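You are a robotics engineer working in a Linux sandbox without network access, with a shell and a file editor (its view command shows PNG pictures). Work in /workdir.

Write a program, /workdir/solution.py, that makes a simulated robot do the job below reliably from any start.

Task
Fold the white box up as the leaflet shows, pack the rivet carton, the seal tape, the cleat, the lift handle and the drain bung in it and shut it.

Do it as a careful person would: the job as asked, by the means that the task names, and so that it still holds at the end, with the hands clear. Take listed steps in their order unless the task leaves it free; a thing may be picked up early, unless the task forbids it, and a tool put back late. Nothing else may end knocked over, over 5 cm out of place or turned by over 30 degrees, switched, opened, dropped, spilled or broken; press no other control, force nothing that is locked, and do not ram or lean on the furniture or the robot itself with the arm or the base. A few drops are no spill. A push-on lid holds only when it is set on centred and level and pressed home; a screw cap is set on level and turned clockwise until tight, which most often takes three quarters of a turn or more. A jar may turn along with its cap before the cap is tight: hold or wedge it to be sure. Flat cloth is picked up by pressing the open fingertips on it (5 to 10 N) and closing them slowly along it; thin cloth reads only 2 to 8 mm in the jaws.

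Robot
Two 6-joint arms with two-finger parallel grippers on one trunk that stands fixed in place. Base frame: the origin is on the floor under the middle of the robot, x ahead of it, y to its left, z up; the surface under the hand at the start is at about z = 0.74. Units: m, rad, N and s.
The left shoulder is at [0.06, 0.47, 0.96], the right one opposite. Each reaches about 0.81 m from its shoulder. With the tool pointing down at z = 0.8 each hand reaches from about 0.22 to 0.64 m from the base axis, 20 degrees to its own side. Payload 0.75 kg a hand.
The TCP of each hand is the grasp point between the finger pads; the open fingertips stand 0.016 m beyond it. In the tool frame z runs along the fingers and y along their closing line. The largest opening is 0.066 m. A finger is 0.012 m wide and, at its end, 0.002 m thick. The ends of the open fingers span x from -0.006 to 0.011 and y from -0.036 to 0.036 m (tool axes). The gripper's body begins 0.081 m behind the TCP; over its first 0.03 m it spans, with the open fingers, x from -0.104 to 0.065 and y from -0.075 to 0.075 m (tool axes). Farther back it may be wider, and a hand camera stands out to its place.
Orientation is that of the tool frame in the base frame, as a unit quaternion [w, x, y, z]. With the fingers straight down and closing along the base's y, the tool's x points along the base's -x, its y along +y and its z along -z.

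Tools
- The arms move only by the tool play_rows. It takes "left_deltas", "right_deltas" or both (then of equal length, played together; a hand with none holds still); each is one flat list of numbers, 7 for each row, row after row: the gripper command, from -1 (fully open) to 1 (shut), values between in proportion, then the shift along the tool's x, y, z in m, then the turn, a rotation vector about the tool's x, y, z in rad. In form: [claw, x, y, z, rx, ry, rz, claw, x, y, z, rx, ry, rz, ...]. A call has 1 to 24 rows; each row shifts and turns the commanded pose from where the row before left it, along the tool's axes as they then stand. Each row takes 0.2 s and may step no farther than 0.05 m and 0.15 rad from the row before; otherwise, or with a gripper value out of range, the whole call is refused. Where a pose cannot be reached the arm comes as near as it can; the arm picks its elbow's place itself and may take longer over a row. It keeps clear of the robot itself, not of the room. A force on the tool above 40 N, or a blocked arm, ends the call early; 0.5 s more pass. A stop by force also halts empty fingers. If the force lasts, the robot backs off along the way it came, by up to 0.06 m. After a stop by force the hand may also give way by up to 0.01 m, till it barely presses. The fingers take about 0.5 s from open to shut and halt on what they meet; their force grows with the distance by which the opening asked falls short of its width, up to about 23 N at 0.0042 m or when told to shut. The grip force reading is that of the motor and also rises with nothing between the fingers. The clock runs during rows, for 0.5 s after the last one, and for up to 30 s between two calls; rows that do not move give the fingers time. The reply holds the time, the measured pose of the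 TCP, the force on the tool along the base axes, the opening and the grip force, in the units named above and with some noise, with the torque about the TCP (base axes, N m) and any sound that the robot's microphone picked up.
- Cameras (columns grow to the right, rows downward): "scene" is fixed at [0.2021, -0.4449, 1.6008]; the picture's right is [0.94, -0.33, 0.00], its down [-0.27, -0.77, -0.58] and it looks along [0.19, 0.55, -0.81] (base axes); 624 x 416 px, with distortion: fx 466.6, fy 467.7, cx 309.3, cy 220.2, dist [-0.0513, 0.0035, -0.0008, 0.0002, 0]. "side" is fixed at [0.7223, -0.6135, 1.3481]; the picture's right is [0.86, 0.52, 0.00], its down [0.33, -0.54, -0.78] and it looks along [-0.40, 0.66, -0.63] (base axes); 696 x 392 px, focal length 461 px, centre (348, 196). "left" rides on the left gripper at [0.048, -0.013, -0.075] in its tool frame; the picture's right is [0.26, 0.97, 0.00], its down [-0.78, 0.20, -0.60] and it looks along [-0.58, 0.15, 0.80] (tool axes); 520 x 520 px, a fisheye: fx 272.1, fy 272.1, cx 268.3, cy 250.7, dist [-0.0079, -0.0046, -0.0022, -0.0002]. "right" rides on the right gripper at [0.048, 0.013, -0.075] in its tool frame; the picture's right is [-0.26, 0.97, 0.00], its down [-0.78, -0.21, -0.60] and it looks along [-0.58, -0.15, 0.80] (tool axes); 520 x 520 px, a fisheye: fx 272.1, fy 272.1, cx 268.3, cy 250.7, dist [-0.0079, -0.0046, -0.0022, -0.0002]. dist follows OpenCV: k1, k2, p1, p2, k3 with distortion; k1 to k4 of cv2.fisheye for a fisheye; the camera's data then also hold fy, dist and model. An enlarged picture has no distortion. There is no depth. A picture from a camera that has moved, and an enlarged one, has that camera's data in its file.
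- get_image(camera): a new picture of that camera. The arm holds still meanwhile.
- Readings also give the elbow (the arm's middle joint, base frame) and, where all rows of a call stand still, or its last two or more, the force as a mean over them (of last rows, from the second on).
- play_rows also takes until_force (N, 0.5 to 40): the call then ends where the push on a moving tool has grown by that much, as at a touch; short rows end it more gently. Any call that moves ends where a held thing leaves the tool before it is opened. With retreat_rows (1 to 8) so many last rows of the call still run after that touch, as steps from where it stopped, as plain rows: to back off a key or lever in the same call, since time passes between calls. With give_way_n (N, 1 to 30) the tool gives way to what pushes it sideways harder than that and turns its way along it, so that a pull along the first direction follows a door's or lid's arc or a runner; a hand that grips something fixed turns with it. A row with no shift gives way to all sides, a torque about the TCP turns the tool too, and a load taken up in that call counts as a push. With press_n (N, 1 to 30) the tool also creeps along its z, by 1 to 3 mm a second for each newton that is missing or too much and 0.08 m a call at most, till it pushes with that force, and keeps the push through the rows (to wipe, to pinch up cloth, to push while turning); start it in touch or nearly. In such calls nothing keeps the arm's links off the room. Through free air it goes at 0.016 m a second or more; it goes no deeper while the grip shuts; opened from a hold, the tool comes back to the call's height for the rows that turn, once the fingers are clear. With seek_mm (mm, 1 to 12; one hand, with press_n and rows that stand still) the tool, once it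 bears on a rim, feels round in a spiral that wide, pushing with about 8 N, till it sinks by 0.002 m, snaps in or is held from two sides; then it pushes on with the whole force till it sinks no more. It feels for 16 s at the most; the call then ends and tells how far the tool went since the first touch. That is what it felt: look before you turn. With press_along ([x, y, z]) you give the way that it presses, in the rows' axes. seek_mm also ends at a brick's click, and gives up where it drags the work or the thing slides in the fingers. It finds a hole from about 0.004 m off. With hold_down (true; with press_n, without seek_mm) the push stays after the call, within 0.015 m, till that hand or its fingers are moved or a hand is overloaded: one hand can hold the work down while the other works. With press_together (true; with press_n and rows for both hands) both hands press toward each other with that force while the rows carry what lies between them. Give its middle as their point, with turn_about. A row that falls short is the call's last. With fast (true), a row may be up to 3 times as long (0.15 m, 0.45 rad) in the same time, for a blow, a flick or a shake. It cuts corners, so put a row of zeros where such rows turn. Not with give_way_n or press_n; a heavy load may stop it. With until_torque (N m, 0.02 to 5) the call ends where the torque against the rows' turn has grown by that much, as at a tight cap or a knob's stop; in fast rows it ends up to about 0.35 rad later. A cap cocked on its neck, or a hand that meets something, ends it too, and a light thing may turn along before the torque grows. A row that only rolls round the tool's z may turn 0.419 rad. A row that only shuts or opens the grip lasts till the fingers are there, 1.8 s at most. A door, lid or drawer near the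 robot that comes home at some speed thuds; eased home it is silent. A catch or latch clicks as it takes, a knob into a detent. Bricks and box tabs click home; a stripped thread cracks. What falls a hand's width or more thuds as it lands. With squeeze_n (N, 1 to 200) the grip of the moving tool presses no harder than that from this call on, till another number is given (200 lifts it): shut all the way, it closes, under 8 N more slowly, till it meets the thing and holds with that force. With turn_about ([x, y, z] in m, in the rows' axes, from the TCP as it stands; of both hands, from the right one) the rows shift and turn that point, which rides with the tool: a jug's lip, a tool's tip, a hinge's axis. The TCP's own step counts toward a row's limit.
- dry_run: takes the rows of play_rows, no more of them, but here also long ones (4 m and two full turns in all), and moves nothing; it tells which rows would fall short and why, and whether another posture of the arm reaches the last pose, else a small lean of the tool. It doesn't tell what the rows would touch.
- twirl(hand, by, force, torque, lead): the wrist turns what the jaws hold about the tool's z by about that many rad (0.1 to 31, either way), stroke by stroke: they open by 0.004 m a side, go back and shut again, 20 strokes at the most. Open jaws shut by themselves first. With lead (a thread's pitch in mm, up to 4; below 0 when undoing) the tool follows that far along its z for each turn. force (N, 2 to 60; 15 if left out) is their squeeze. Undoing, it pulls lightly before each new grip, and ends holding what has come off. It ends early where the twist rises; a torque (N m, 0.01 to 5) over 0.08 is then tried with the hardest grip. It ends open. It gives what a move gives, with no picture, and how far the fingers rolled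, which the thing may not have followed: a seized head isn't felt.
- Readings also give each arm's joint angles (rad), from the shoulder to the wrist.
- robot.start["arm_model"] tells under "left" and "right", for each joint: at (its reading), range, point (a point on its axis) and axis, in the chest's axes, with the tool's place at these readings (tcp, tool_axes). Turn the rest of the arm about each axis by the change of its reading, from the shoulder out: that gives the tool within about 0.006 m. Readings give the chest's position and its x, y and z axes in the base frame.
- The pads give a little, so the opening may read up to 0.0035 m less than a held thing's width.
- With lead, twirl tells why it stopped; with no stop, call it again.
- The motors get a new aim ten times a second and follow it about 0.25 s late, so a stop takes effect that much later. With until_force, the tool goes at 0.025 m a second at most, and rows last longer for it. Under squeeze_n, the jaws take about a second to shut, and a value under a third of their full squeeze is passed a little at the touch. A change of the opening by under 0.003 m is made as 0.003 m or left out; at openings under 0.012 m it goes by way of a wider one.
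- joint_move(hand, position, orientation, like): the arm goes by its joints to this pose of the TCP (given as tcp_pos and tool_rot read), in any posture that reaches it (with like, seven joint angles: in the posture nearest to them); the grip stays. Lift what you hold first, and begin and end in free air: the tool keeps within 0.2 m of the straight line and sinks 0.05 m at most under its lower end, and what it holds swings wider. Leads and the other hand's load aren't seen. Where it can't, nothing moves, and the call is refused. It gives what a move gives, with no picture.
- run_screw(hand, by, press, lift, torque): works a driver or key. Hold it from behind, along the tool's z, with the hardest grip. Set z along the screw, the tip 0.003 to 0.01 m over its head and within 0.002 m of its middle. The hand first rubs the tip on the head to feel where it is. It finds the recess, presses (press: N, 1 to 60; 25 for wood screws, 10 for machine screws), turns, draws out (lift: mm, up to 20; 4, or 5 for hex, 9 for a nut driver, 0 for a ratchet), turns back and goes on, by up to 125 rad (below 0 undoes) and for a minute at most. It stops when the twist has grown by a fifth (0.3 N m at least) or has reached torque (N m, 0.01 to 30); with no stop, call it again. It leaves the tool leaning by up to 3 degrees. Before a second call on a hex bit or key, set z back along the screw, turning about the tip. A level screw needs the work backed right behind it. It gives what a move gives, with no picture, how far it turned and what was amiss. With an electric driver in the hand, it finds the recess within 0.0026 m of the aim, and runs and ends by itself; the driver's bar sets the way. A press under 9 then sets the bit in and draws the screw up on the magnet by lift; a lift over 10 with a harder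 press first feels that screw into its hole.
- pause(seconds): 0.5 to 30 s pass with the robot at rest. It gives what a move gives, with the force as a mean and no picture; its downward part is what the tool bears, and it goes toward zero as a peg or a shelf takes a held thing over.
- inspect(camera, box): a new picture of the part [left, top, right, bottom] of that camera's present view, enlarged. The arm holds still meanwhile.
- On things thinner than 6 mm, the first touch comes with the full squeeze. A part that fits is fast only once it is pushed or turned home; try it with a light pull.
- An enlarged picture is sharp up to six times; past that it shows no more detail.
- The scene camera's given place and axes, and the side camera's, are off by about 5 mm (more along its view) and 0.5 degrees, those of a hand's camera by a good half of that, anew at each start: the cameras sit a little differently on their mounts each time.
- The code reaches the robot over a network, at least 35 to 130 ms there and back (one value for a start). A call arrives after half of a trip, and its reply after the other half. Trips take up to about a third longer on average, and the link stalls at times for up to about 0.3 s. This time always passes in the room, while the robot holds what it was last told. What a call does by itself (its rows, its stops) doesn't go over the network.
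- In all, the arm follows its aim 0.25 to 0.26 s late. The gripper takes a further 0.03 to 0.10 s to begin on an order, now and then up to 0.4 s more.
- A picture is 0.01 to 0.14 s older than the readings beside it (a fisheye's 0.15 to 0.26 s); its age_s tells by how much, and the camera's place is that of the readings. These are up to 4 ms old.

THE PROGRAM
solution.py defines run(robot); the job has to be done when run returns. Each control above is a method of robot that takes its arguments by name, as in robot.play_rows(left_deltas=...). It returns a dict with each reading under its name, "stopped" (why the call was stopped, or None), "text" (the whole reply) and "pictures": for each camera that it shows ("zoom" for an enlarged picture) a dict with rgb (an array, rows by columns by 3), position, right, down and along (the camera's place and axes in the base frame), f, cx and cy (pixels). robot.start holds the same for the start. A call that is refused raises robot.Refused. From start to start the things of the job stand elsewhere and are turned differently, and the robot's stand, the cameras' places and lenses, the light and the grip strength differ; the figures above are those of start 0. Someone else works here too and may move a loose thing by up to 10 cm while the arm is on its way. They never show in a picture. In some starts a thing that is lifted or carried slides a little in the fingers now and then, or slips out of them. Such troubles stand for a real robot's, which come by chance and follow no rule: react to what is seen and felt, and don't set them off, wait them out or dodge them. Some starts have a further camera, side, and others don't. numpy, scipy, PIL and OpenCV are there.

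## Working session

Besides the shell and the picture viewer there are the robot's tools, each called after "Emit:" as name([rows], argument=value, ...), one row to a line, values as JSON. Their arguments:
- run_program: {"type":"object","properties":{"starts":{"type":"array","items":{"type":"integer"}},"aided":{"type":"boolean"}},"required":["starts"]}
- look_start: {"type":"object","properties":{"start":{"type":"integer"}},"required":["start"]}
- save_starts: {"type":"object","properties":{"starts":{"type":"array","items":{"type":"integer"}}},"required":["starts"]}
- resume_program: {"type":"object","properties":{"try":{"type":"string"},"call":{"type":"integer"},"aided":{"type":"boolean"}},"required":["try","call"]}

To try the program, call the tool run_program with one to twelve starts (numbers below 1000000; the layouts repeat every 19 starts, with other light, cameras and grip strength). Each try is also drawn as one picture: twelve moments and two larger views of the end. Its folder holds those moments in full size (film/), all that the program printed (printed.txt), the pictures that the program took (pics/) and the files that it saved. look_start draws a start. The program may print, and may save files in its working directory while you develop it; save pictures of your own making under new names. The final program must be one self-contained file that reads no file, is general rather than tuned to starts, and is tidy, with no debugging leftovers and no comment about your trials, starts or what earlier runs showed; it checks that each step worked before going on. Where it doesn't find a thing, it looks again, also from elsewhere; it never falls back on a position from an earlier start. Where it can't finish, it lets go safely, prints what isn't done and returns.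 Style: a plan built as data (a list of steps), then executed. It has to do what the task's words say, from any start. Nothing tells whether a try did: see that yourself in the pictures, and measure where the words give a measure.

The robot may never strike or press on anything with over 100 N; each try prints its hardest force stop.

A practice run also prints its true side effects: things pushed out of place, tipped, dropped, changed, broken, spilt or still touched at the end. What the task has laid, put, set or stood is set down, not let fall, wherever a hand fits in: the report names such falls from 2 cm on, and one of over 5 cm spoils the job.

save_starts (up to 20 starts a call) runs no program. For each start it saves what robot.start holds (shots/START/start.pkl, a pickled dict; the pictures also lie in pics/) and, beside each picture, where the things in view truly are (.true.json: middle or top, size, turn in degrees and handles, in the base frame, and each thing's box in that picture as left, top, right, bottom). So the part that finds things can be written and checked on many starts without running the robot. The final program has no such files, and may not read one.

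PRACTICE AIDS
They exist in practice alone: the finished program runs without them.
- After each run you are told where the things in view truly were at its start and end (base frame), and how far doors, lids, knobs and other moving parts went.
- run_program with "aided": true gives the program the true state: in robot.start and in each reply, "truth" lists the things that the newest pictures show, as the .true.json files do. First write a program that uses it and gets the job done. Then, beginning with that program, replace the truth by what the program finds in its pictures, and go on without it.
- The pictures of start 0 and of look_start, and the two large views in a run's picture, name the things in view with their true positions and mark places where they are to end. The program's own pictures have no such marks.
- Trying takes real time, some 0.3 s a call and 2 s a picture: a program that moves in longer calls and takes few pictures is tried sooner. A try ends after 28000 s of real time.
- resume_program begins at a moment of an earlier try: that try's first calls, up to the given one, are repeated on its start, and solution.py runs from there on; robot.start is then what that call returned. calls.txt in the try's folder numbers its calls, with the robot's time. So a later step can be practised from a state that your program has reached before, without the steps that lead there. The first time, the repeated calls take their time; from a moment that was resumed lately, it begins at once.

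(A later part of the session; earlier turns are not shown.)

```bash
cd /workdir; cat > /tmp/t.py <<'E'
exec(open('/workdir/dev/ed.py').read())
ed('job','''[*np.linspace((35, 0, 0), (88, 14, 0), 6), (90, 30, 0)]))''','''np.linspace((35, 0, 0), (90, 14, 0), 6)))''',
'''np.linspace((90, 30, 0), (47, 12, 0), 5)''','''np.linspace((90, 14, 0), (45, 0, 0), 5)''','''flat.copy({"back": 45, "lid": 10})''','''flat.copy({"back": 40})''','(35, 5, 118)','(35, 0, 118)','(46, 10, 66)','(42, 0, 66)')
put('moves','''
def wing_pinch(box, s, angles):
    """The jaws astride the wing's crease, pressing wing and lid together."""
    name, path = SIDES[s] + " wing", []
    for a in angles:
        depth, half = polar(30, 90 - a / 2)
        slant = np.interp(a, [90, 140], [6, 18])
        path.append(grip(box.copy({name: 90 + a / 2}), name, (85 + depth + slant / 3) * s, 228, s * slant - 90, 1, 2 * half + 3))
    return path
''')
exec(open('/workdir/dev/tscan.py').read())
for bk in (28,32,36,40):
  b=Box(.37,.07,-.17).copy(dict(tray,back=bk))
  for s in (-1,1): print(bk,s,why(left=wing_pinch(b,s,np.linspace(75,165,7))))
E
python3 /tmp/t.py
python3 dev/mk.py e14 041 273; python3 dev/dry.py
```

```text
28 -1 left joints 32@6, left table 44@5, left deck 61@4
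28 1 left things -72@4, left joints 11@5, left table 31@0
32 -1 left joints 31@6, left table 61@5, left deck 63@4
32 1 left things -58@4, left joints 14@5, left table 50@0
36 -1 left joints 30@6, left deck 67@4, left table 78@5
36 1 left things -44@4, left joints 17@5, left table 68@0
40 -1 left joints 29@6, left deck 71@4, left table 94@5
40 1 left things -30@4, left joints 19@5, left deck 79@0
== stand
  ?? call 280 (-6, 'left joints', 29) fold_wing>reach_in>go
== wing
== wing
== end
cpu 0
```

Emit:
resume_program(try="041_start8", call=273, aided=true)

```text
start 8: the program ran to its end; ended at 608 s after 78 calls; force stops 0; side effects: kit box front is still touched; kit box inner is still touched; picture: runs/047_start8/film.png
truly, at the start (base frame, m): white box middle [0.414, 0.066, 0.741], turned -7.0 degrees; rivet carton middle [0.511, -0.313, 0.75], turned 100.0 degrees; white box inside top [0.415, 0.068, 0.743], turned -7.0 degrees; seal tape middle [0.511, -0.202, 0.749], turned 89.0 degrees; cleat middle [0.635, -0.118, 0.749], turned 175.0 degrees; lift handle middle [0.582, -0.198, 0.75], turned 102.0 degrees; drain bung middle [0.419, -0.19, 0.75], turned 17.0 degrees; lamp rocker middle [0.37, -0.38, 0.759], turned -87.0 degrees; voltmeter middle [0.455, -0.395, 0.754], turned -86.0 degrees; lamp rocker middle [0.37, -0.436, 0.759], turned -94.0 degrees; cube relay middle [0.53, -0.405, 0.758], turned -85.0 degrees; power outlet barrel middle [0.455, -0.47, 0.76], turned -90.0 degrees; lamp rocker middle [0.37, -0.492, 0.759], turned -88.0 degrees; white box left side middle [0.289, 0.081, 0.741], turned to 0.0 degrees (shut 90.0, open 0.0); cube relay middle [0.53, -0.471, 0.758], turned -93.0 degrees; white box left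 front ear middle [0.277, -0.021, 0.741], turned to -0.0 degrees (shut 90.0, open 0.0)
truly, at the end (base frame, m): white box middle [0.378, 0.07, 0.742], turned -11.0 degrees; rivet carton middle [0.511, -0.313, 0.75], turned 100.0 degrees; white box inside top [0.378, 0.072, 0.743], turned -11.0 degrees; seal tape middle [0.511, -0.202, 0.749], turned 89.0 degrees; cleat middle [0.635, -0.118, 0.749], turned 175.0 degrees; lift handle middle [0.582, -0.198, 0.75], turned 102.0 degrees; drain bung middle [0.419, -0.19, 0.75], turned 17.0 degrees; white box inner wall middle [0.365, 0.001, 0.768], turned to 98.4 degrees (shut 90.0, open 0.0); white box front wall middle [0.364, -0.005, 0.766], turned to 89.6 degrees (shut 90.0, open 0.0); white box wall top middle [0.364, -0.002, 0.791], turned to 82.1 degrees (shut 90.0, open 0.0); white box lid flap middle [0.419, 0.283, 0.885], turned to 66.6 degrees (shut 90.0, open 0.0); white box right front ear middle [0.436, -0.016, 0.767], turned to 89.6 degrees (shut 90.0, open 0.0); white box left side middle [0.278, 0.089, 0.766], turned to 89.9 degrees (shut 90.0, open 0.0); white box lid middle [0.41, 0.236, 0.82], turned to 0.3 degrees (shut 90.0, open 0.0); white box right side middle [0.478, 0.051, 0.766], turned to 88.9 degrees (shut 90.0, open 0.0); white box left lid wing middle [0.31, 0.245, 0.836], turned to 81.2 degrees (shut 90.0, open 0.0)
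truly, parts that move: white box left side turns from 90 (shut) to 0 (open) degrees: 0 at the start, 0 to 90 on the way, 89.9 at the end; white box left front ear turns from 90 (shut) to 0 (open) degrees: -0 at the start, -0 to 89.6 on the way, 89.6 at the end; white box inner wall turns from 90 (shut) to 0 (open) degrees: 98.5 at the start, 98.3 to 98.5 on the way, 98.4 at the end; white box front wall turns from 90 (shut) to 0 (open) degrees: 89.6 at the start, 89.6 to 90.5 on the way, 89.6 at the end; white box wall top turns from 90 (shut) to 0 (open) degrees: 82 at the start, 82 to 82.2 on the way, 82.1 at the end; white box lid flap turns from 90 (shut) to 0 (open) degrees: 0.7 at the start, -13.8 to 117.5 on the way, 66.6 at the end; white box right side turns from 90 (shut) to 0 (open) degrees: 88.9 at the start, 88.9 to 88.9 on the way, 88.9 at the end; white box lid turns from 90 (shut) to 0 (open) degrees: -0.4 at the start, -6.5 to 13.3 on the way, 0.3 at the end
```

```bash
cd /workdir; bash dev/o.sh; python3 dev/mont.py 6 270 $(ls runs/047*/p[0-9]*_{left,side}.jpg | sort)
```

```text
runs/047_start8
280 back up | l [  1.2  42.6 215.2] e[1.2 5.9 5.1] F[-3.3  5.2  0.8] g2.0 | r [ -8.3 -75.1  18.4] e[ 1.7 -2.1 -1.6] F[-0.5 -5.5  5.2] g8.5
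    pic 281 box off [ 0 -2  1] 0 back=89 far=89 flap=2 front=90 inner=98 lid=12 near=90 top=82
    seen 285 336/553 back~40 box off [ 5 -1  1] 0 far=89 fbe=88 front=90 inner=98 nbe=88 near=90 nfe=90 top=82(87)
== snap 285 stand t=496.2
  ?? call 286 (-5, 'left joints', 28) fold_wing>reach_in>go
    seen 289 221/365 back~40 box off [ 6 -3  1] 0 far=89(87) front=90 inner=98 nbe=88 near=90 nfe=90 top=82(87)
294 far wing | l [ 75.5 185.5 112.8] e[ 0.2  3.6 -1.9] F[ 6.8 -0.2 -2.4] g2.4 | r [ -3.9 -74.8  18.4] e[ 0.4 -0.7 -1.6] F[-0.6 -4.6  5.5] g8.5
    pic 295 box off [ 5 -2  2] 1 far=89 fbe=88 flap=-13 front=90 fw=135 inner=98 near=90 top=82
    seen 300 283/437 back~40 fw~73 box off [5 0 1] 0 far=89(86) fbe=88 ffe=90 front=90(88) fw=76(73) inner=98 nbe=88 near=90 nfe=90 top=82(87)
  !! call 303 ['stopped in row 13 (left hand): the held thing left the tool; the commanded pose is now the measured one'] stopped in row 13 (left hand): the held thing left the tool; the com
304 far wing | l [ 75.1 193.8 100. ] e[2.5 0.7 1.6] F[-2.5  0.   0.9] g12.9 | r [ -7.  -71.3  18.5] e[-3.3  0.8 -1.5] F[-0.2  0.7  0.4] g8.5
    pic 305 box off [-2  2  1] 3 ffe=90 front=90 fw=137 inner=98 near=90 nfe=90 top=82
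    pic 306 box off [-2  2  1] 3 ffe=90 front=90 fw=137 inner=98 near=90 nfe=90 top=82
    seen 310 219/374 back~40 fw~42 box off [6 0 2] 0 far=89(83) ffe=90(87) front=90(87) fw=81(42) inner=98 near=90 nfe=90 top=82(88)
== snap 310 wing t=541.0
    seen 313 271/568 back~40 box off [3 0 1] 0 far=89 ffe=90(87) front=90(86) inner=98 near=90 nfe=90 top=82(87)
319 near wing | l [-74.6 187.3 111.1] e[ 0.7  3.2 -1.7] F[-4.7  1.1 -0.4] g2.4 | r [ -5.  -73.6  18.5] e[-3.1  1.6 -1.5] F[0.2 0.8 2.4] g8.5
    pic 320 box off [ 5 -1  2] -1 far=89 flap=-14 front=90 inner=98 lid=-4 nbe=88 near=90 nw=134 top=82
    seen 326 188/411 back~41 nw~52 box off [5 1 2] 0 far=89 ffe=90(87) front=90(86) inner=98 nbe=88(84) near=90(85) nw=75(52) top=82(86)
  !! call 330 ['stopped in row 13 (left hand): the held thing left the tool; the commanded pose is now the measured one'] stopped in row 13 (left hand): the held thing left the tool; the com
331 near wing | l [-72.9 192.1 100.4] e[-0.3 -1.   2.1] F[-0.1 -1.  -0.7] g10.5 | r [  0.4 -74.1  18.5] e[ 1.4 -1.  -1.5] F[-0.6 -2.1  0.3] g8.5
    pic 332 box off [13 -2  2] -3 far=89 front=90 inner=98 nbe=88 near=90 nw=139 top=82
    pic 333 box off [13 -2  2] -3 far=89 front=90 inner=98 nbe=88 near=90 nw=139 top=82
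    seen 337 257/535 back~43 nw~115 box off [5 0 2] -0 far=89 ffe=90(87) front=90(84) inner=98 nbe=88(84) near=90 nw=81(115) top=82(86)
== snap 337 wing t=587.6
    seen 340 223/525 back~44 box off [ 6 -1  2] 1 far=89 fbe=88 front=90(84) inner=98(-5) nbe=88(86) near=90 nfe=90 top=82(86)
345 flap | l [  0.6 215.  120.9] e[ 0.6  0.3 -0.5] F[-2.2  3.   2.1] g2.0 | r [ -4.2 -73.8  18.3] e[ 2.9 -2.1 -1.7] F[-0.3 -1.5  0.1] g8.5
    pic 347 box off [4 0 2] 1 flap=118 front=90 fw=81 inner=98 lid=2 near=90 nfe=90 nw=81 top=82
    seen 351 255/414 back~43 flap~65 box off [ 5 -1  2] -0 far=89 ffe=90(87) flap=67 front=90(84) inner=98(-4) near=90 nfe=90 nw=81(111) top=82(86)
== snap 351 end t=607.6
```

View /workdir/pics/a.png

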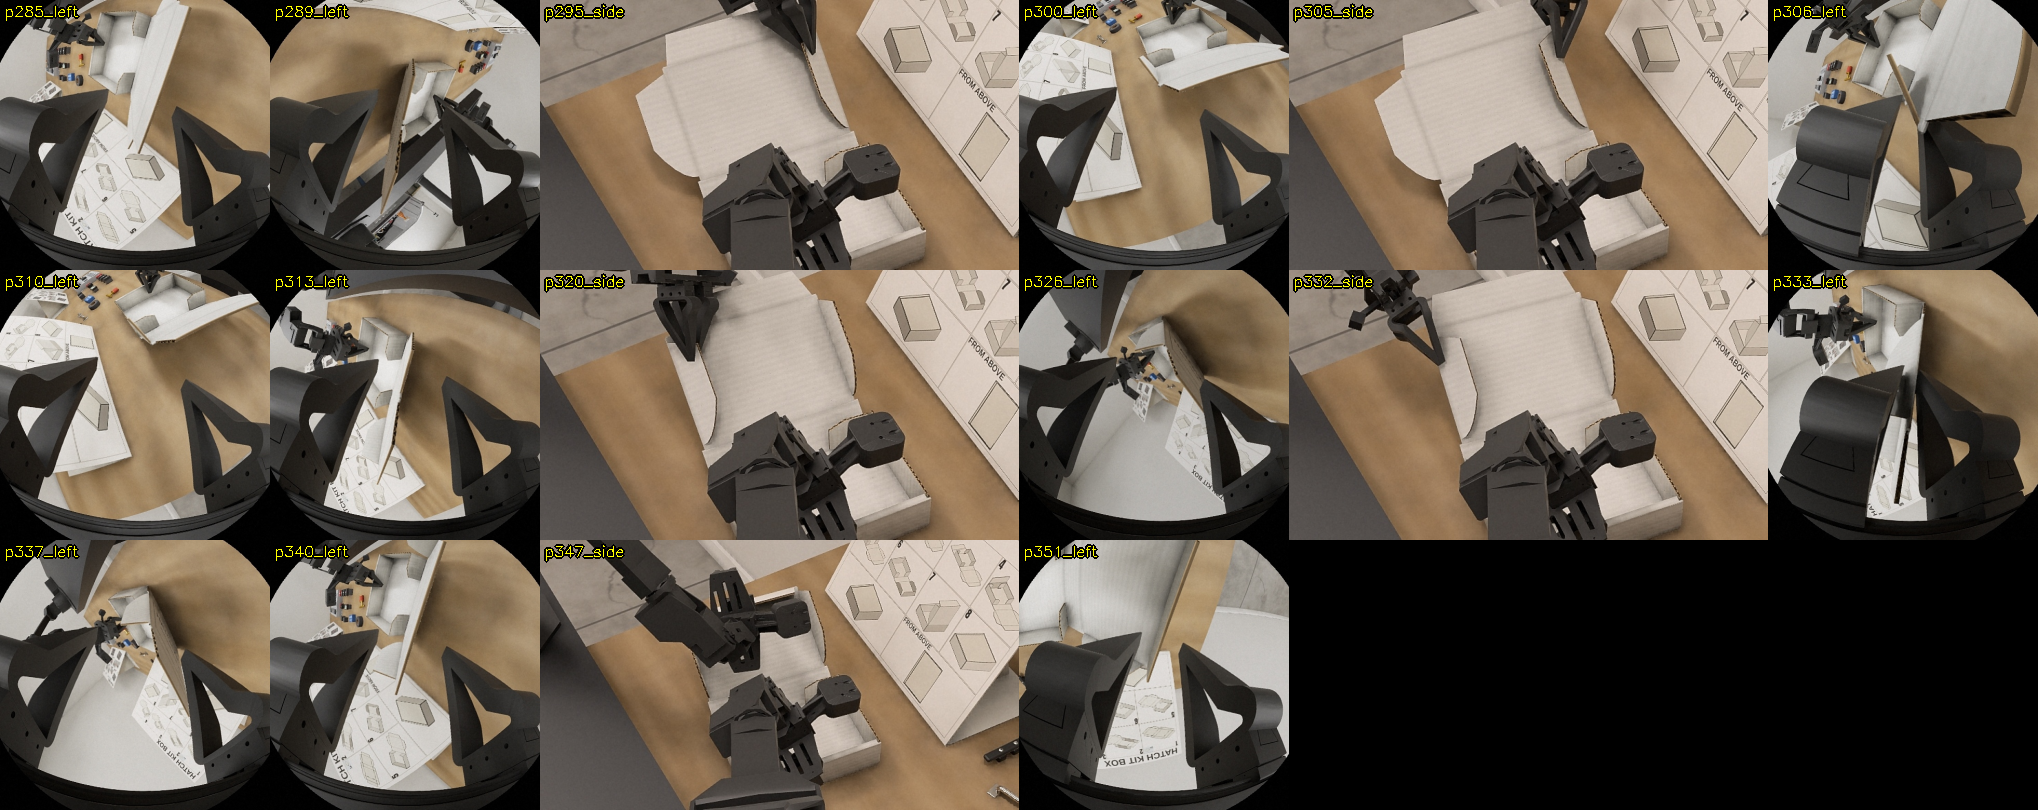

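```bash
cd /workdir; cat > /tmp/t.py <<'E'
exec(open('/workdir/dev/ed.py').read())
put('moves','''
def wing_pinch(box, s, angles):
    """One finger on the wing's edge, the other behind the lid: shutting presses the two together."""
    name, path = SIDES[s] + " wing", []
    for a in angles:
        skew = np.interp(a, [75, 165], [38, 0])
        along, across = polar(42, 180 - a - skew)
        gap = across + 3 + (along + 7) * np.tan(np.radians(skew))
        path.append(grip(box.copy({name: 180 - skew}), name, (96.5 + along) * s, 225, 8 * s - 90, 1, gap, gap / 2 - across - 1.5))
    return path

def grip(box, name, u, v, heading, camera, gap=0, above=0):
    """The jaws across a panel's faces; place (mm) and the fingers' heading are those on the flat blank."""
    t = box.frames()[0][INDEX[name]]
    r = aim(level(heading), x=level(heading + 90 * camera))
    return Goal(t[:3, :3] @ [u, v, above] / 1000 + t[:3, 3], t[:3, :3] @ r, gap / 1000)
''')
ed('job','''loose={"back": (20, 65), name: (40, 120)})
        path = wing_pinch(self.box, s, np.linspace(self.box[name], 163, 7))''','''loose={"back": (20, 65)})
        path = wing_pinch(self.box, s, np.linspace(self.box[name], 165, 7))''')
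E
python3 /tmp/t.py
cat > dev/e14.py <<'E'
def experiment(j):
    j.box['far wing']=j.box['near wing']=80; j.box['lid']=0; j.box['back']=40
    for s in (-1,1): j.crease_wing(s); snap('wing')
    j.fold_flap()
E
python3 dev/mk.py e14 047 337; python3 dev/dry.py
```

```text
== wing
== wing
== end
cpu 0
```

Emit:
resume_program(try="047_start8", call=337, aided=true)

```text
start 8: the program ran to its end; ended at 642 s after 40 calls; force stops 0; side effects: kit box front is still touched; kit box inner is still touched; picture: runs/048_start8/film.png
truly, at the start (base frame, m): white box middle [0.414, 0.066, 0.741], turned -7.0 degrees; rivet carton middle [0.511, -0.313, 0.75], turned 100.0 degrees; white box inside top [0.415, 0.068, 0.743], turned -7.0 degrees; seal tape middle [0.511, -0.202, 0.749], turned 89.0 degrees; cleat middle [0.635, -0.118, 0.749], turned 175.0 degrees; lift handle middle [0.582, -0.198, 0.75], turned 102.0 degrees; drain bung middle [0.419, -0.19, 0.75], turned 17.0 degrees; lamp rocker middle [0.37, -0.38, 0.759], turned -87.0 degrees; voltmeter middle [0.455, -0.395, 0.754], turned -86.0 degrees; lamp rocker middle [0.37, -0.436, 0.759], turned -94.0 degrees; cube relay middle [0.53, -0.405, 0.758], turned -85.0 degrees; power outlet barrel middle [0.455, -0.47, 0.76], turned -90.0 degrees; lamp rocker middle [0.37, -0.492, 0.759], turned -88.0 degrees; white box left side middle [0.289, 0.081, 0.741], turned to 0.0 degrees (shut 90.0, open 0.0); cube relay middle [0.53, -0.471, 0.758], turned -93.0 degrees; white box left front ear middle [0.277, -0.021, 0.741], turned to -0.0 degrees (shut 90.0, open 0.0)
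truly, at the end (base frame, m): white box middle [0.375, 0.071, 0.742], turned -9.0 degrees; rivet carton middle [0.511, -0.313, 0.75], turned 100.0 degrees; white box inside top [0.376, 0.072, 0.743], turned -9.0 degrees; seal tape middle [0.511, -0.202, 0.749], turned 89.0 degrees; cleat middle [0.635, -0.118, 0.749], turned 175.0 degrees; lift handle middle [0.582, -0.198, 0.75], turned 102.0 degrees; drain bung middle [0.419, -0.19, 0.75], turned 17.0 degrees; white box inner wall middle [0.364, 0.001, 0.768], turned to 98.4 degrees (shut 90.0, open 0.0); white box front wall middle [0.363, -0.005, 0.766], turned to 89.6 degrees (shut 90.0, open 0.0); white box wall top middle [0.364, -0.002, 0.791], turned to 82.1 degrees (shut 90.0, open 0.0); white box lid flap middle [0.411, 0.285, 0.885], turned to 65.7 degrees (shut 90.0, open 0.0); white box right front ear middle [0.435, -0.014, 0.767], turned to 89.6 degrees (shut 90.0, open 0.0); white box left side middle [0.275, 0.087, 0.767], turned to 89.9 degrees (shut 90.0, open 0.0); white box lid middle [0.403, 0.237, 0.82], turned to 0.2 degrees (shut 90.0, open 0.0); white box right side middle [0.476, 0.054, 0.766], turned to 88.9 degrees (shut 90.0, open 0.0); white box left lid wing middle [0.307, 0.243, 0.836], turned to 94.5 degrees (shut 90.0, open 0.0)
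truly, parts that move: white box left side turns from 90 (shut) to 0 (open) degrees: 0 at the start, 0 to 90 on the way, 89.9 at the end; white box left front ear turns from 90 (shut) to 0 (open) degrees: -0 at the start, -0 to 89.6 on the way, 89.6 at the end; white box inner wall turns from 90 (shut) to 0 (open) degrees: 98.5 at the start, 98.3 to 98.5 on the way, 98.4 at the end; white box front wall turns from 90 (shut) to 0 (open) degrees: 89.6 at the start, 89.6 to 90.5 on the way, 89.6 at the end; white box wall top turns from 90 (shut) to 0 (open) degrees: 82 at the start, 82 to 82.2 on the way, 82.1 at the end; white box lid flap turns from 90 (shut) to 0 (open) degrees: 0.7 at the start, -13.8 to 117 on the way, 65.7 at the end; white box right side turns from 90 (shut) to 0 (open) degrees: 88.9 at the start, 88.9 to 88.9 on the way, 88.9 at the end; white box lid turns from 90 (shut) to 0 (open) degrees: -0.4 at the start, -6.5 to 13.3 on the way, 0.2 at the end
```

```bash
cd /workdir; bash dev/o.sh; python3 dev/mont.py 6 270 $(ls runs/048*/p[0-9]*_{left,side}.jpg | sort)
```

```text
runs/048_start8
    seen 340 243/423 back~39 box off [5 0 2] -0 far=89 ffe=90(87) front=90(85) inner=98 nbe=88(84) near=90 nw=81 top=82(86)
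344 near wing | l [-53.8 187.9 100.9] e[2.2 0.7 0.3] F[-4.5 -0.5  0.9] g14.6 | r [ -2.4 -74.   18.4] e[ 4.8 -3.2 -1.6] F[ 0.1 -2.1  0.3] g8.8
    pic 345 box off [ 8 -1  2] -1 far=89 front=90 inner=98 nbe=88 near=90 nw=163 top=82
    pic 346 box off [ 8 -1  2] -1 far=89 front=90 inner=98 nbe=88 near=90 nw=163 top=82
    seen 350 224/405 back~39 nw~93 box off [5 0 2] 0 far=89 ffe=90(87) front=90(85) inner=98 nbe=88(84) near=90 nw=94 top=82(85)
== snap 350 wing t=603.5
    seen 353 272/447 back~39 box off [5 0 2] 0 far=89 fbe=88 ffe=90 front=90(85) fw=81(79) inner=98 nbe=88 near=90 nfe=90(87) top=82(86)
358 far wing | l [ 56.1 187.1 103.6] e[ 0.2 -0.4  3.3] F[ 1.3  0.1 -1. ] g12.9 | r [ -4.5 -72.5  18.6] e[ 3.5 -2.1 -1.4] F[-0.6 -2.5  0.4] g8.5
    pic 359 box off [1 0 2] 2 ffe=90 front=90 fw=164 inner=98 near=90 nfe=90 top=82
    pic 360 box off [1 0 2] 2 ffe=90 front=90 fw=164 inner=98 near=90 nfe=90 top=82
    seen 364 226/402 back~40 fw~85 box off [6 0 2] 0 far=89(87) ffe=90(87) front=90(84) fw=93(85) inner=98 near=90 nfe=90(86) top=82(87)
== snap 364 wing t=623.2
    seen 367 239/432 back~40 box off [ 5 -1  2] 0 far=89 ffe=90(87) flap=1 front=90(84) inner=98 near=90 nfe=90(86) top=82(87)
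371 flap | l [  2.5 215.1 121.5] e[2.5 0.5 0.2] F[-1.5  2.6  1.9] g2.0 | r [ -4.6 -74.1  18.8] e[ 2.4 -2.4 -1.2] F[-0.9 -2.3  0.5] g8.5
    pic 373 box off [ 5 -1  2] 0 ffe=90 flap=117 front=90 fw=93 inner=98 lid=2 nfe=90 nw=94 top=82
    seen 377 301/387 back~39 flap~64 box off [ 4 -1  2] 0 far=89 ffe=90(87) flap=66 front=90(84) inner=98 near=90 nfe=90(86) nw=94 top=82(86)
== snap 377 end t=641.6
```

View /workdir/pics/a.png

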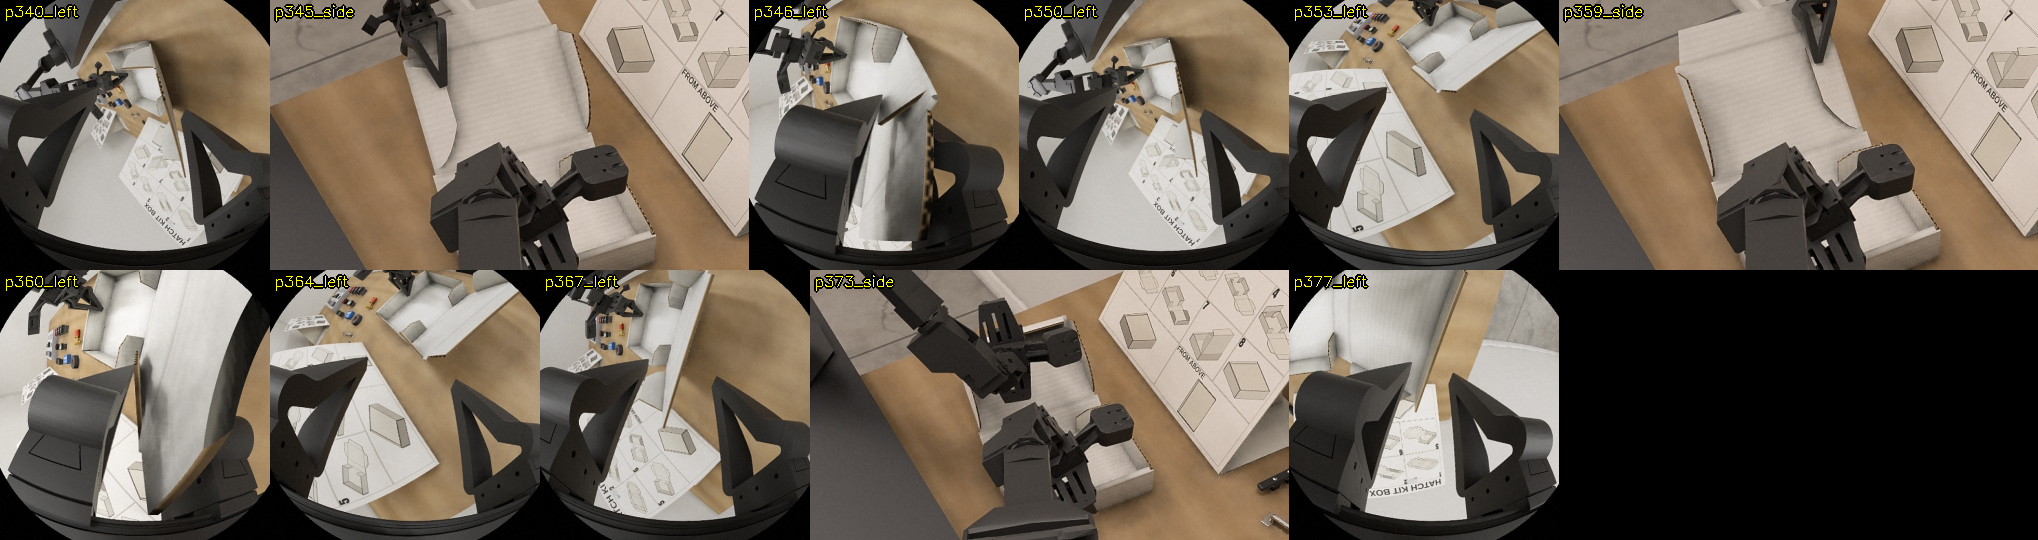

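```bash
cd /workdir
python3 dev/mk.py e15 048 377; python3 dev/dry.py
```

```text
== half
== in
== end
cpu 0
```

Emit:
resume_program(try="048_start8", call=377, aided=true)

```text
start 8: the program ran to its end; ended at 685 s after 28 calls; force stops 0; side effects: kit box flap is still touched; picture: runs/049_start8/film.png
truly, at the start (base frame, m): white box middle [0.414, 0.066, 0.741], turned -7.0 degrees; rivet carton middle [0.511, -0.313, 0.75], turned 100.0 degrees; white box inside top [0.415, 0.068, 0.743], turned -7.0 degrees; seal tape middle [0.511, -0.202, 0.749], turned 89.0 degrees; cleat middle [0.635, -0.118, 0.749], turned 175.0 degrees; lift handle middle [0.582, -0.198, 0.75], turned 102.0 degrees; drain bung middle [0.419, -0.19, 0.75], turned 17.0 degrees; lamp rocker middle [0.37, -0.38, 0.759], turned -87.0 degrees; voltmeter middle [0.455, -0.395, 0.754], turned -86.0 degrees; lamp rocker middle [0.37, -0.436, 0.759], turned -94.0 degrees; cube relay middle [0.53, -0.405, 0.758], turned -85.0 degrees; power outlet barrel middle [0.455, -0.47, 0.76], turned -90.0 degrees; lamp rocker middle [0.37, -0.492, 0.759], turned -88.0 degrees; white box left side middle [0.289, 0.081, 0.741], turned to 0.0 degrees (shut 90.0, open 0.0); cube relay middle [0.53, -0.471, 0.758], turned -93.0 degrees; white box left front ear middle [0.277, -0.021, 0.741], turned to -0.0 degrees (shut 90.0, open 0.0)
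truly, at the end (base frame, m): white box middle [0.377, 0.065, 0.742], turned -10.0 degrees; rivet carton middle [0.511, -0.313, 0.75], turned 100.0 degrees; white box inside top [0.377, 0.067, 0.743], turned -10.0 degrees; seal tape middle [0.511, -0.202, 0.749], turned 89.0 degrees; cleat middle [0.635, -0.118, 0.749], turned 175.0 degrees; lift handle middle [0.582, -0.198, 0.75], turned 102.0 degrees; drain bung middle [0.419, -0.19, 0.75], turned 17.0 degrees; white box lid flap middle [0.365, -0.001, 0.849], turned to 36.1 degrees (shut 90.0, open 0.0); white box wall top middle [0.364, -0.007, 0.791], turned to 81.9 degrees (shut 90.0, open 0.0); white box front wall middle [0.364, -0.01, 0.766], turned to 89.5 degrees (shut 90.0, open 0.0); white box inner wall middle [0.365, -0.003, 0.767], turned to 97.2 degrees (shut 90.0, open 0.0); white box right front ear middle [0.436, -0.019, 0.766], turned to 89.6 degrees (shut 90.0, open 0.0); white box lid middle [0.38, 0.082, 0.822], turned to 69.7 degrees (shut 90.0, open 0.0); white box right lid wing middle [0.472, 0.055, 0.806], turned to 92.9 degrees (shut 90.0, open 0.0); white box left lid wing middle [0.284, 0.088, 0.806], turned to 94.4 degrees (shut 90.0, open 0.0); white box right side middle [0.477, 0.048, 0.766], turned to 89.1 degrees (shut 90.0, open 0.0)
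truly, parts that move: white box left side turns from 90 (shut) to 0 (open) degrees: 0 at the start, 0 to 89.9 on the way, 89.9 at the end; white box left front ear turns from 90 (shut) to 0 (open) degrees: -0 at the start, -0 to 90.1 on the way, 89.6 at the end; white box inner wall turns from 90 (shut) to 0 (open) degrees: 98.4 at the start, 97.2 to 98.4 on the way, 97.2 at the end; white box front wall turns from 90 (shut) to 0 (open) degrees: 89.7 at the start, 89.4 to 90.6 on the way, 89.5 at the end; white box wall top turns from 90 (shut) to 0 (open) degrees: 82.1 at the start, 81.6 to 82.1 on the way, 81.9 at the end; white box right side turns from 90 (shut) to 0 (open) degrees: 88.9 at the start, 88.9 to 89.1 on the way, 89.1 at the end; white box lid flap turns from 90 (shut) to 0 (open) degrees: -1 at the start, -1 to 117 on the way, 36.1 at the end; white box left lid wing turns from 90 (shut) to 0 (open) degrees: 81.2 at the start, 81.2 to 163.2 on the way, 94.4 at the end
```

```bash
cd /workdir; bash dev/o.sh 4 280
```

```text
runs/049_start8
384 pin | l [  1.4 247.1  92.1] e[ 1.4 -0.8 -1.2] F[1.  0.1 2.1] g50.0 | r [  6.  -71.6  53.2] e[ 6.  -2.6  0.2] F[-4.  -6.4 17. ] g0.0
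385 up | l [  2.6  54.9 158.1] e[ 2.6  3.6 -1. ] F[-2.1  3.8  0.6] g50.0 | r [  6.1 -71.6  53.2] e[ 6.1 -2.6  0.2] F[-3.4 -5.7 17.3] g0.0
    pic 386 box off [ 4 -1  1] 0 far=89 ffe=90 flap=66 front=91 fw=93 inner=97 lid=14 nw=94 top=82
387 62 | l [  2.6 -19.3 104.5] e[ 2.6  3.5 -0.8] F[-3.8  4.5  2.2] g50.0 | r [  6.1 -71.6  53.2] e[ 6.1 -2.6  0.2] F[-2.7 -6.2 16.2] g0.0
    pic 389 box off [ 4 -1  1] 0 back=90 ffe=90 flap=66 front=91 fw=93 inner=97 lid=61 nw=94 top=82
    pic 390 box off [ 4 -1  1] 0 back=90 ffe=90 flap=66 front=91 fw=93 inner=97 lid=61 nw=94 top=82
== snap 390 half t=666.9
392 tuck | l [  2.  -26.4  94.9] e[ 2.   2.5 -0.8] F[-4.5  4.1  0.7] g50.0 | r [  4.5 -59.2  79.2] e[ 4.5 -1.3  5.2] F[-1.7 -4.4  3.5] g0.0
    pic 393 box off [5 8 1] 0 ffe=90 flap=87 front=90 fw=93 inner=97 lid=69 nfe=90 nw=94 top=82
    pic 394 box off [5 8 1] 0 ffe=90 flap=87 front=90 fw=93 inner=97 lid=69 nfe=90 nw=94 top=82
395 in | l [  5.9 -34.2  85.1] e[ 5.9  3.  11.1] F[-7.   9.  15.2] g51.0 | r [  6.7 -66.8  67.2] e[6.7 0.5 8.2] F[2.6 2.2 0. ] g0.0
    pic 396 box off [8 6 2] 0 far=89 ffe=90 flap=80 front=89 fw=93 inner=97 lid=74 nw=94 top=82
    pic 397 box off [8 6 2] 0 far=89 ffe=90 flap=80 front=89 fw=93 inner=97 lid=74 nw=94 top=82
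== snap 397 in t=673.4
399 down | l [  2.3 -39.4  57.9] e[2.3 0.1 3. ] F[-3.2  4.7 17.5] g50.0 | r [   1.4 -109.1   84.2] e[1.4 0.9 4.2] F[ 2.   4.1 -3.2] g60.2
    pic 400 box off [6 4 1] -1 ffe=90 flap=9 front=90 fw=93 inner=97 lid=88 nfe=90 nw=94 top=82
    pic 401 box off [6 4 1] -1 ffe=90 flap=9 front=90 fw=93 inner=97 lid=88 nfe=90 nw=94 top=82
    pic 404 box off [ 7 -7  2] -1 far=89 ffe=90 flap=36 front=90 fw=93 inner=97 lid=70 nw=94 top=82
    pic 405 box off [ 7 -7  2] -1 far=89 ffe=90 flap=36 front=90 fw=93 inner=97 lid=70 nw=94 top=82
== snap 405 end t=684.5
```

View /workdir/pics/a.png

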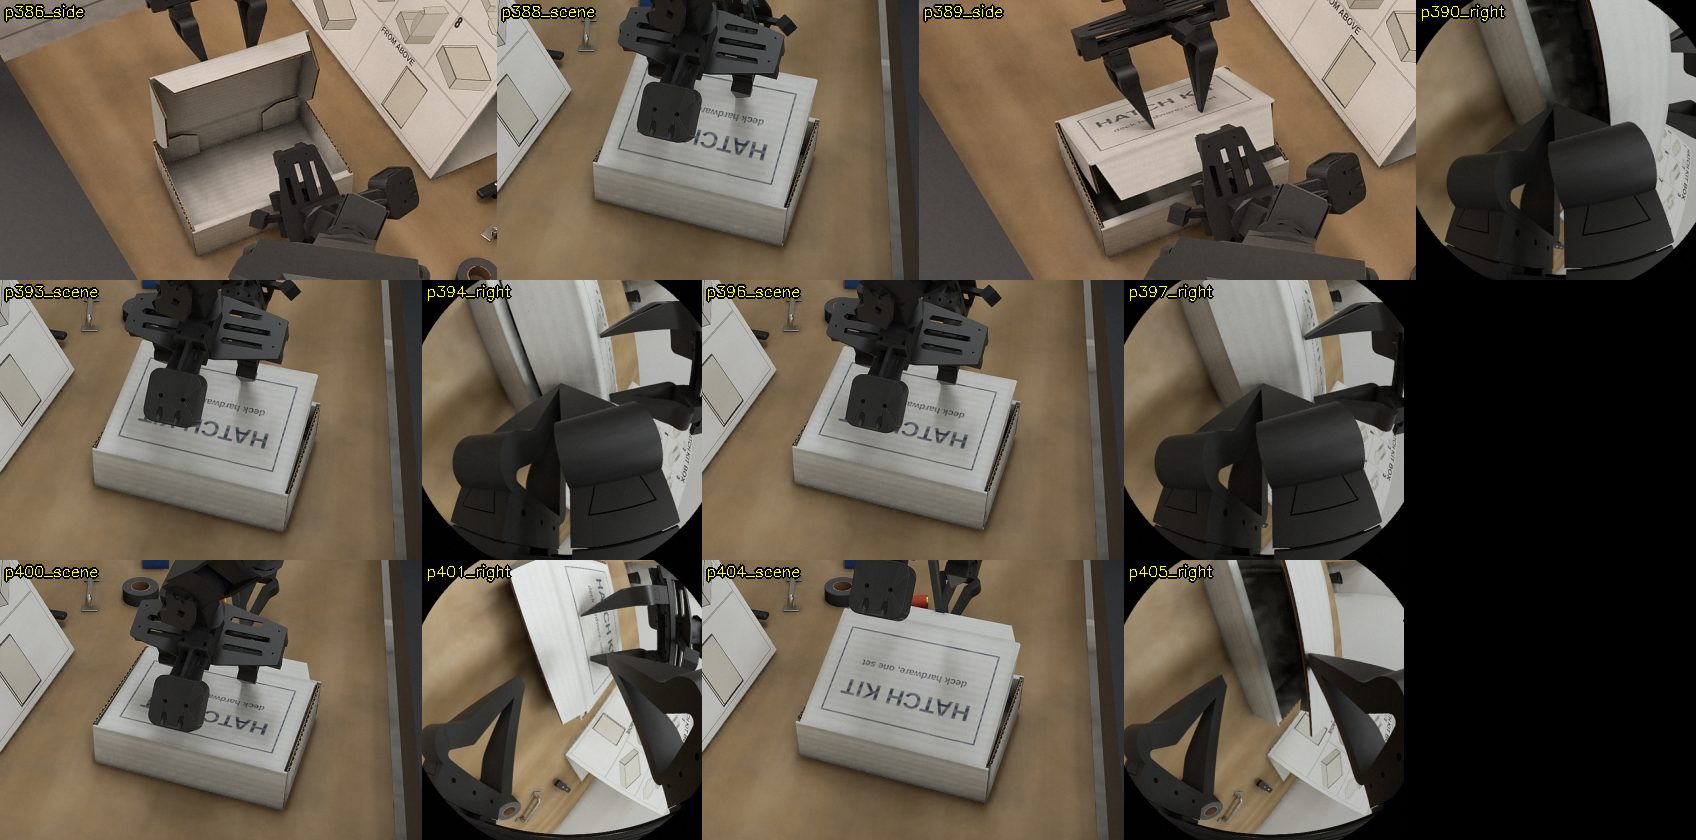

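```bash
cd /workdir; cat > /tmp/t.py <<'E'
exec(open('/workdir/dev/ed.py').read())
put('moves','''
def lid_push(box, angle, reach, force=0):
    """The fingertips on the lid, which is folded by angle, reach mm from its crease."""
    corner = 1.5 + 5.5 * abs(np.cos(np.radians(angle + 32)))
    up, v = polar(reach, -angle) + polar(corner, 90 - angle)
    return at(box, (0, 76.5 + v, 50.6 + up), lean(32, -90), -90, 50, -force * UP)
''')
ed('moves','polar(30, -lid - flap)','polar(34, -lid - flap)')
E
python3 /tmp/t.py
cat > dev/e15.py <<'E'
def experiment(j):
    rig, b = j.rig, j.box
    j.lift('left', by=0.05)
    cam = -90
    j.go('left', lid_lift(b, b['back'], cam, 15))
    j.let_go('right', 0.03, 0.055)
    stop = at(b, (0, -69, 53), lean(52, 90), 180, 0, -14 * UP)
    j.go('right', stop, 0.012); rig.settle('right', 0.0015); rig.move(speed=0.04, right=stop)
    show('pin')
    rig.move(speed=0.08, left=[lid_lift(b, a, cam) for a in np.linspace(b['back'], 90, 6)] + [lid_push(b, a, r) for a, r in ((6, 100), (10, 60), (20, 58))])
    show('up'); peek(0, 0, 0.17, ['side'], w=80)
    rig.move(speed=0.04, left=[lid_push(b, a, 60) for a in (35, 45, 55, 62)])
    show('62'); peek(0, 0, 0.15, ['side'], w=50)
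    snap('half')
    rig.move(right=[stop.but(push=(0, 0, 0)), at(b, (0, -105, 70), lean(50, 90), 180, 0), at(b, (0, -105, 115), lean(50, 90), 180, 0), flap_push(b, 62, 64, 8)])
    rig.move(speed=0.04, left=[lid_push(b, a, 60) for a in (62, 64, 66, 68)], right=[flap_push(b, a, f) for a, f in ((62, 64), (64, 80), (66, 97), (68, 116))])
    show('tuck'); peek(r=0, cams=['right'])
    rig.move(speed=0.03, left=[lid_push(b, a, 60) for a in (74, 81)], right=[flap_push(b, a, f) for a, f in ((74, 110), (80, 102))])
    show('in'); peek(r=0, cams=['right'])
    snap('in')
    rig.move(right=[at(b, (0, -110, 70), lean(50, 90), 180, 0), at(b, (0, -150, 80), lean(50, 90), 180, 60)])
    rig.move(speed=0.04, rest=3, left=lid_push(b, 90, 60, 20))
    show('down'); peek(0, 0, 0.15, ['scene'], w=50); peek(r=0, cams=['right'])
    j.lift('left', by=0.12); rig.wait(5)
    peek(0, 0, 0.15, ['scene'], w=50); rig.wait(20); peek(r=0, cams=['right'])
E
python3 dev/mk.py e15 048 377; python3 dev/dry.py
```

```text
== half
== in
== end
cpu 0
```

Emit:
resume_program(try="048_start8", call=377, aided=true)

```text
start 8: the program ran to its end; ended at 708 s after 27 calls; force stops 0; side effects: none; picture: runs/050_start8/film.png
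truly, at the start (base frame, m): white box middle [0.414, 0.066, 0.741], turned -7.0 degrees; rivet carton middle [0.511, -0.313, 0.75], turned 100.0 degrees; white box inside top [0.415, 0.068, 0.743], turned -7.0 degrees; seal tape middle [0.511, -0.202, 0.749], turned 89.0 degrees; cleat middle [0.635, -0.118, 0.749], turned 175.0 degrees; lift handle middle [0.582, -0.198, 0.75], turned 102.0 degrees; drain bung middle [0.419, -0.19, 0.75], turned 17.0 degrees; lamp rocker middle [0.37, -0.38, 0.759], turned -87.0 degrees; voltmeter middle [0.455, -0.395, 0.754], turned -86.0 degrees; lamp rocker middle [0.37, -0.436, 0.759], turned -94.0 degrees; cube relay middle [0.53, -0.405, 0.758], turned -85.0 degrees; power outlet barrel middle [0.455, -0.47, 0.76], turned -90.0 degrees; lamp rocker middle [0.37, -0.492, 0.759], turned -88.0 degrees; white box left side middle [0.289, 0.081, 0.741], turned to 0.0 degrees (shut 90.0, open 0.0); cube relay middle [0.53, -0.471, 0.758], turned -93.0 degrees; white box left front ear middle [0.277, -0.021, 0.741], turned to -0.0 degrees (shut 90.0, open 0.0)
truly, at the end (base frame, m): white box middle [0.372, 0.069, 0.741], turned -9.0 degrees; rivet carton middle [0.511, -0.313, 0.75], turned 100.0 degrees; white box inside top [0.373, 0.071, 0.743], turned -9.0 degrees; seal tape middle [0.511, -0.202, 0.749], turned 89.0 degrees; cleat middle [0.635, -0.118, 0.749], turned 175.0 degrees; lift handle middle [0.582, -0.198, 0.75], turned 102.0 degrees; drain bung middle [0.419, -0.19, 0.75], turned 17.0 degrees; white box wall top middle [0.361, -0.004, 0.791], turned to 82.2 degrees (shut 90.0, open 0.0); white box front wall middle [0.36, -0.007, 0.766], turned to 89.5 degrees (shut 90.0, open 0.0); white box inner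 wall middle [0.361, 0.0, 0.767], turned to 96.9 degrees (shut 90.0, open 0.0); white box lid flap middle [0.362, 0.005, 0.768], turned to 86.4 degrees (shut 90.0, open 0.0); white box right front ear middle [0.432, -0.015, 0.766], turned to 89.6 degrees (shut 90.0, open 0.0); white box left front ear middle [0.289, 0.008, 0.766], turned to 89.6 degrees (shut 90.0, open 0.0); white box lid middle [0.374, 0.076, 0.789], turned to 93.3 degrees (shut 90.0, open 0.0); white box back wall middle [0.385, 0.146, 0.766], turned to 87.5 degrees (shut 90.0, open 0.0); white box right back ear middle [0.457, 0.13, 0.766], turned to 89.4 degrees (shut 90.0, open 0.0)
truly, parts that move: white box left side turns from 90 (shut) to 0 (open) degrees: 0 at the start, 0 to 89.9 on the way, 89.9 at the end; white box left front ear turns from 90 (shut) to 0 (open) degrees: -0 at the start, -0 to 89.6 on the way, 89.6 at the end; white box inner wall turns from 90 (shut) to 0 (open) degrees: 98.4 at the start, 96.9 to 98.4 on the way, 96.9 at the end; white box front wall turns from 90 (shut) to 0 (open) degrees: 89.6 at the start, 89.4 to 90.5 on the way, 89.5 at the end; white box wall top turns from 90 (shut) to 0 (open) degrees: 82.1 at the start, 81.6 to 82.2 on the way, 82.2 at the end; white box lid flap turns from 90 (shut) to 0 (open) degrees: 65.7 at the start, 65.7 to 112 on the way, 86.4 at the end; white box right front ear turns from 90 (shut) to 0 (open) degrees: 89.6 at the start, 89.6 to 90.2 on the way, 89.6 at the end; white box lid turns from 90 (shut) to 0 (open) degrees: 0.2 at the start, 0.2 to 93.3 on the way, 93.3 at the end
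```

```bash
cd /workdir; bash dev/o.sh 4 280
```

```text
runs/050_start8
386 pin | l [  1.1 247.1  92.2] e[ 1.1 -0.8 -1.1] F[0.6 0.5 2.1] g50.0 | r [ -0.1 -70.7  53.1] e[-0.1 -1.7  0.1] F[-2.1 -2.  17.1] g0.0
387 up | l [  1.6  67.7 104.7] e[ 1.6  6.4 -2.1] F[-3.4  5.2  2.2] g50.0 | r [ -0.1 -70.6  53.1] e[-0.1 -1.6  0.1] F[-3.2 -5.2 17.4] g0.0
    pic 388 box off [ 5 -1  2] 0 back=90 ffe=90 flap=66 front=90 fw=93 inner=97 lid=14 nw=94 top=82
389 62 | l [ 3.1 30.5 78.9] e[ 3.1  6.1 -1.5] F[-4.4  4.9  2.9] g50.0 | r [ -0.1 -70.6  53. ] e[-0.1 -1.6 -0. ] F[-1.3 -4.7 17.2] g0.0
    pic 390 box off [ 5 -1  1] 0 back=90 fbe=90 ffe=90 flap=66 front=90 fw=93 inner=97 lid=59 top=82
== snap 390 half t=668.8
392 tuck | l [ 2.  24.3 75.6] e[2.  2.5 0.2] F[-4.7  3.9  5.6] g50.0 | r [  3.1 -60.2  70.6] e[ 3.1 -3.6  0.6] F[-1.9 -6.6  2.9] g0.0
    pic 393 box off [ 4 -4  1] 0 back=90 fbe=90 ffe=90 flap=112 front=90 fw=93 inner=97 lid=65 top=82
394 in | l [ 2.2 20.4 65.3] e[2.2 2.6 1.7] F[-2.9  3.9  4. ] g50.0 | r [  2.6 -69.   58.1] e[ 2.6 -3.  -0.9] F[ 2.2  2.1 -0.6] g0.0
    pic 395 box off [ 5 -4  1] 0 back=90 fbe=90 ffe=90 flap=101 front=90 inner=97 lid=78 nbe=90 top=82
== snap 395 in t=675.3
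397 down | l [-0.1 20.3 52.6] e[-0.1  3.8 -2.4] F[-2.7  3.4 20.3] g50.3 | r [  -1.9 -150.1   81.6] e[-1.9 -0.1  1.6] F[ 2.7  3.6 -2.8] g60.2
    pic 398 box off [ 3 -3  1] 0 back=90 fbe=91 flap=87 front=90 fw=93 lid=93 nbe=90 nw=94 top=82
    pic 399 box off [ 3 -3  1] 0 back=90 fbe=91 flap=87 front=90 fw=93 lid=93 nbe=90 nw=94 top=82
    pic 402 box off [ 2 -3  1] 0 back=88 fbe=89 ffe=90 flap=86 front=90 inner=97 lid=93 nfe=90 top=82
    pic 404 box off [ 2 -3  1] 0 back=88 fbe=89 ffe=90 flap=86 front=90 inner=97 lid=93 nfe=90 top=82
== snap 404 end t=708.2
```

View /workdir/pics/a.png

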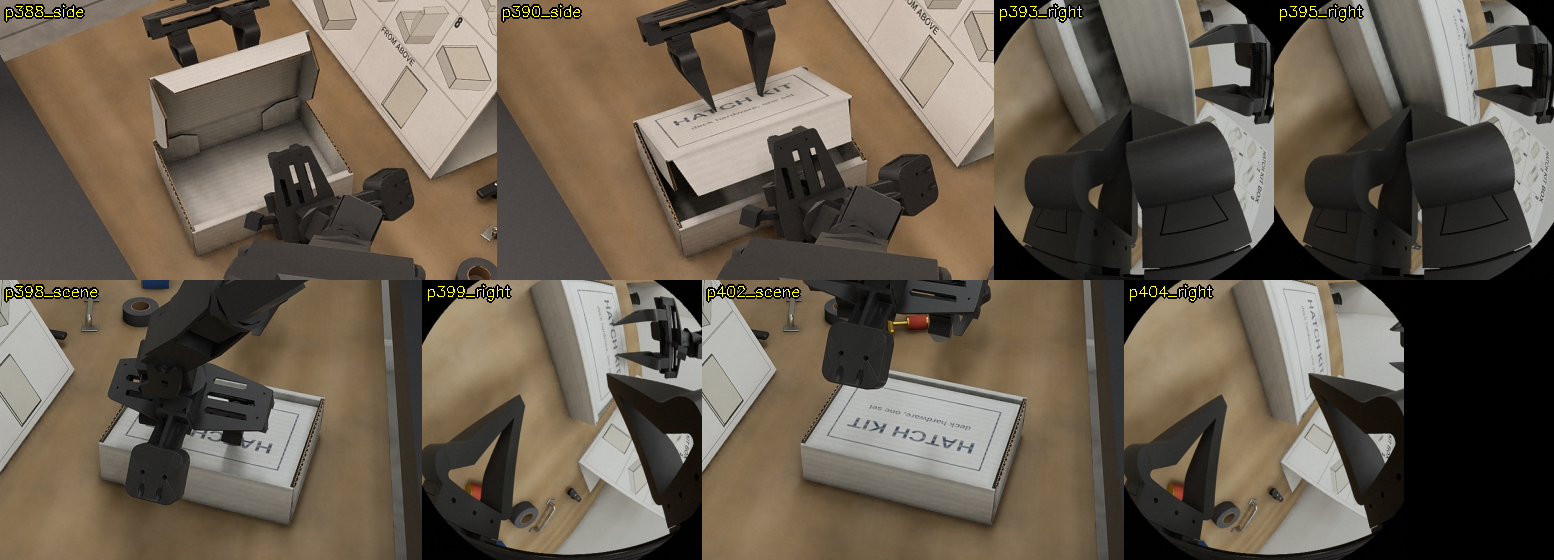

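```bash
cd /workdir
cp dev/e15.py dev/e15_works.py
python3 - <<'E'
import json,cv2,numpy as np,glob
ims=[]
for s in (0,3,8,11):
    row=[]
    for name in ('rivet carton','seal tape','cleat','lift handle','drain bung'):
        best=None
        for cam in ('right','side','scene'):
            f=f'shots/{s}/pics/000_{cam}'
            try: T=json.load(open(f+'.true.json'))['things']
            except Exception as e: continue
            for t in T:
                if t['name']==name:
                    l,tp,r,b=t['box']; a=(r-l)*(b-tp)
                    if best is None or a>best[0]: best=(a,f,t)
        a,f,t=best; im=cv2.imread(f+'.png'); l,tp,r,b=t['box']; k=max(r-l,b-tp)*0.7
        row.append(cv2.resize(cv2.getRectSubPix(im,(int(2*k),int(2*k)),((l+r)/2,(tp+b)/2)),(170,170),interpolation=cv2.INTER_CUBIC))
        if s==0: print(t)
    ims.append(np.hstack(row))
a=np.vstack(ims); b=cv2.resize(cv2.imread('shots/3/pics/000_right.png'),(680,680))
cv2.imwrite('pics/a.png',np.hstack([a,b]))
E
```

```text
{'name': 'rivet carton', 'centre': [0.587, -0.137, 0.75], 'size': [0.056, 0.038, 0.02], 'yaw': -1.0, 'tilt': 0, 'foot_top_z': [0.74, 0.76], 'box': [410, 276, 452, 313]}
{'name': 'seal tape', 'centre': [0.674, -0.138, 0.749], 'size': [0.05, 0.05, 0.019], 'yaw': 147.0, 'tilt': 0, 'foot_top_z': [0.74, 0.759], 'box': [465, 301, 501, 335]}
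{'name': 'cleat', 'centre': [0.443, -0.148, 0.749], 'size': [0.086, 0.018, 0.019], 'yaw': -155.0, 'tilt': 0, 'foot_top_z': [0.74, 0.759], 'box': [287, 137, 337, 194]}
{'name': 'lift handle', 'centre': [0.492, -0.263, 0.75], 'size': [0.094, 0.022, 0.022], 'yaw': 152.0, 'tilt': 0, 'foot_top_z': [0.739, 0.761], 'box': [320, 304, 362, 355]}
{'name': 'drain bung', 'centre': [0.324, -0.156, 0.75], 'size': [0.054, 0.038, 0.02], 'yaw': 24.0, 'tilt': 11, 'foot_top_z': [0.736, 0.763], 'box': [257, 50, 309, 100]}Traceback (most recent call last):
  File "<stdin>", line 13, in <module>
KeyError: 'box'
```

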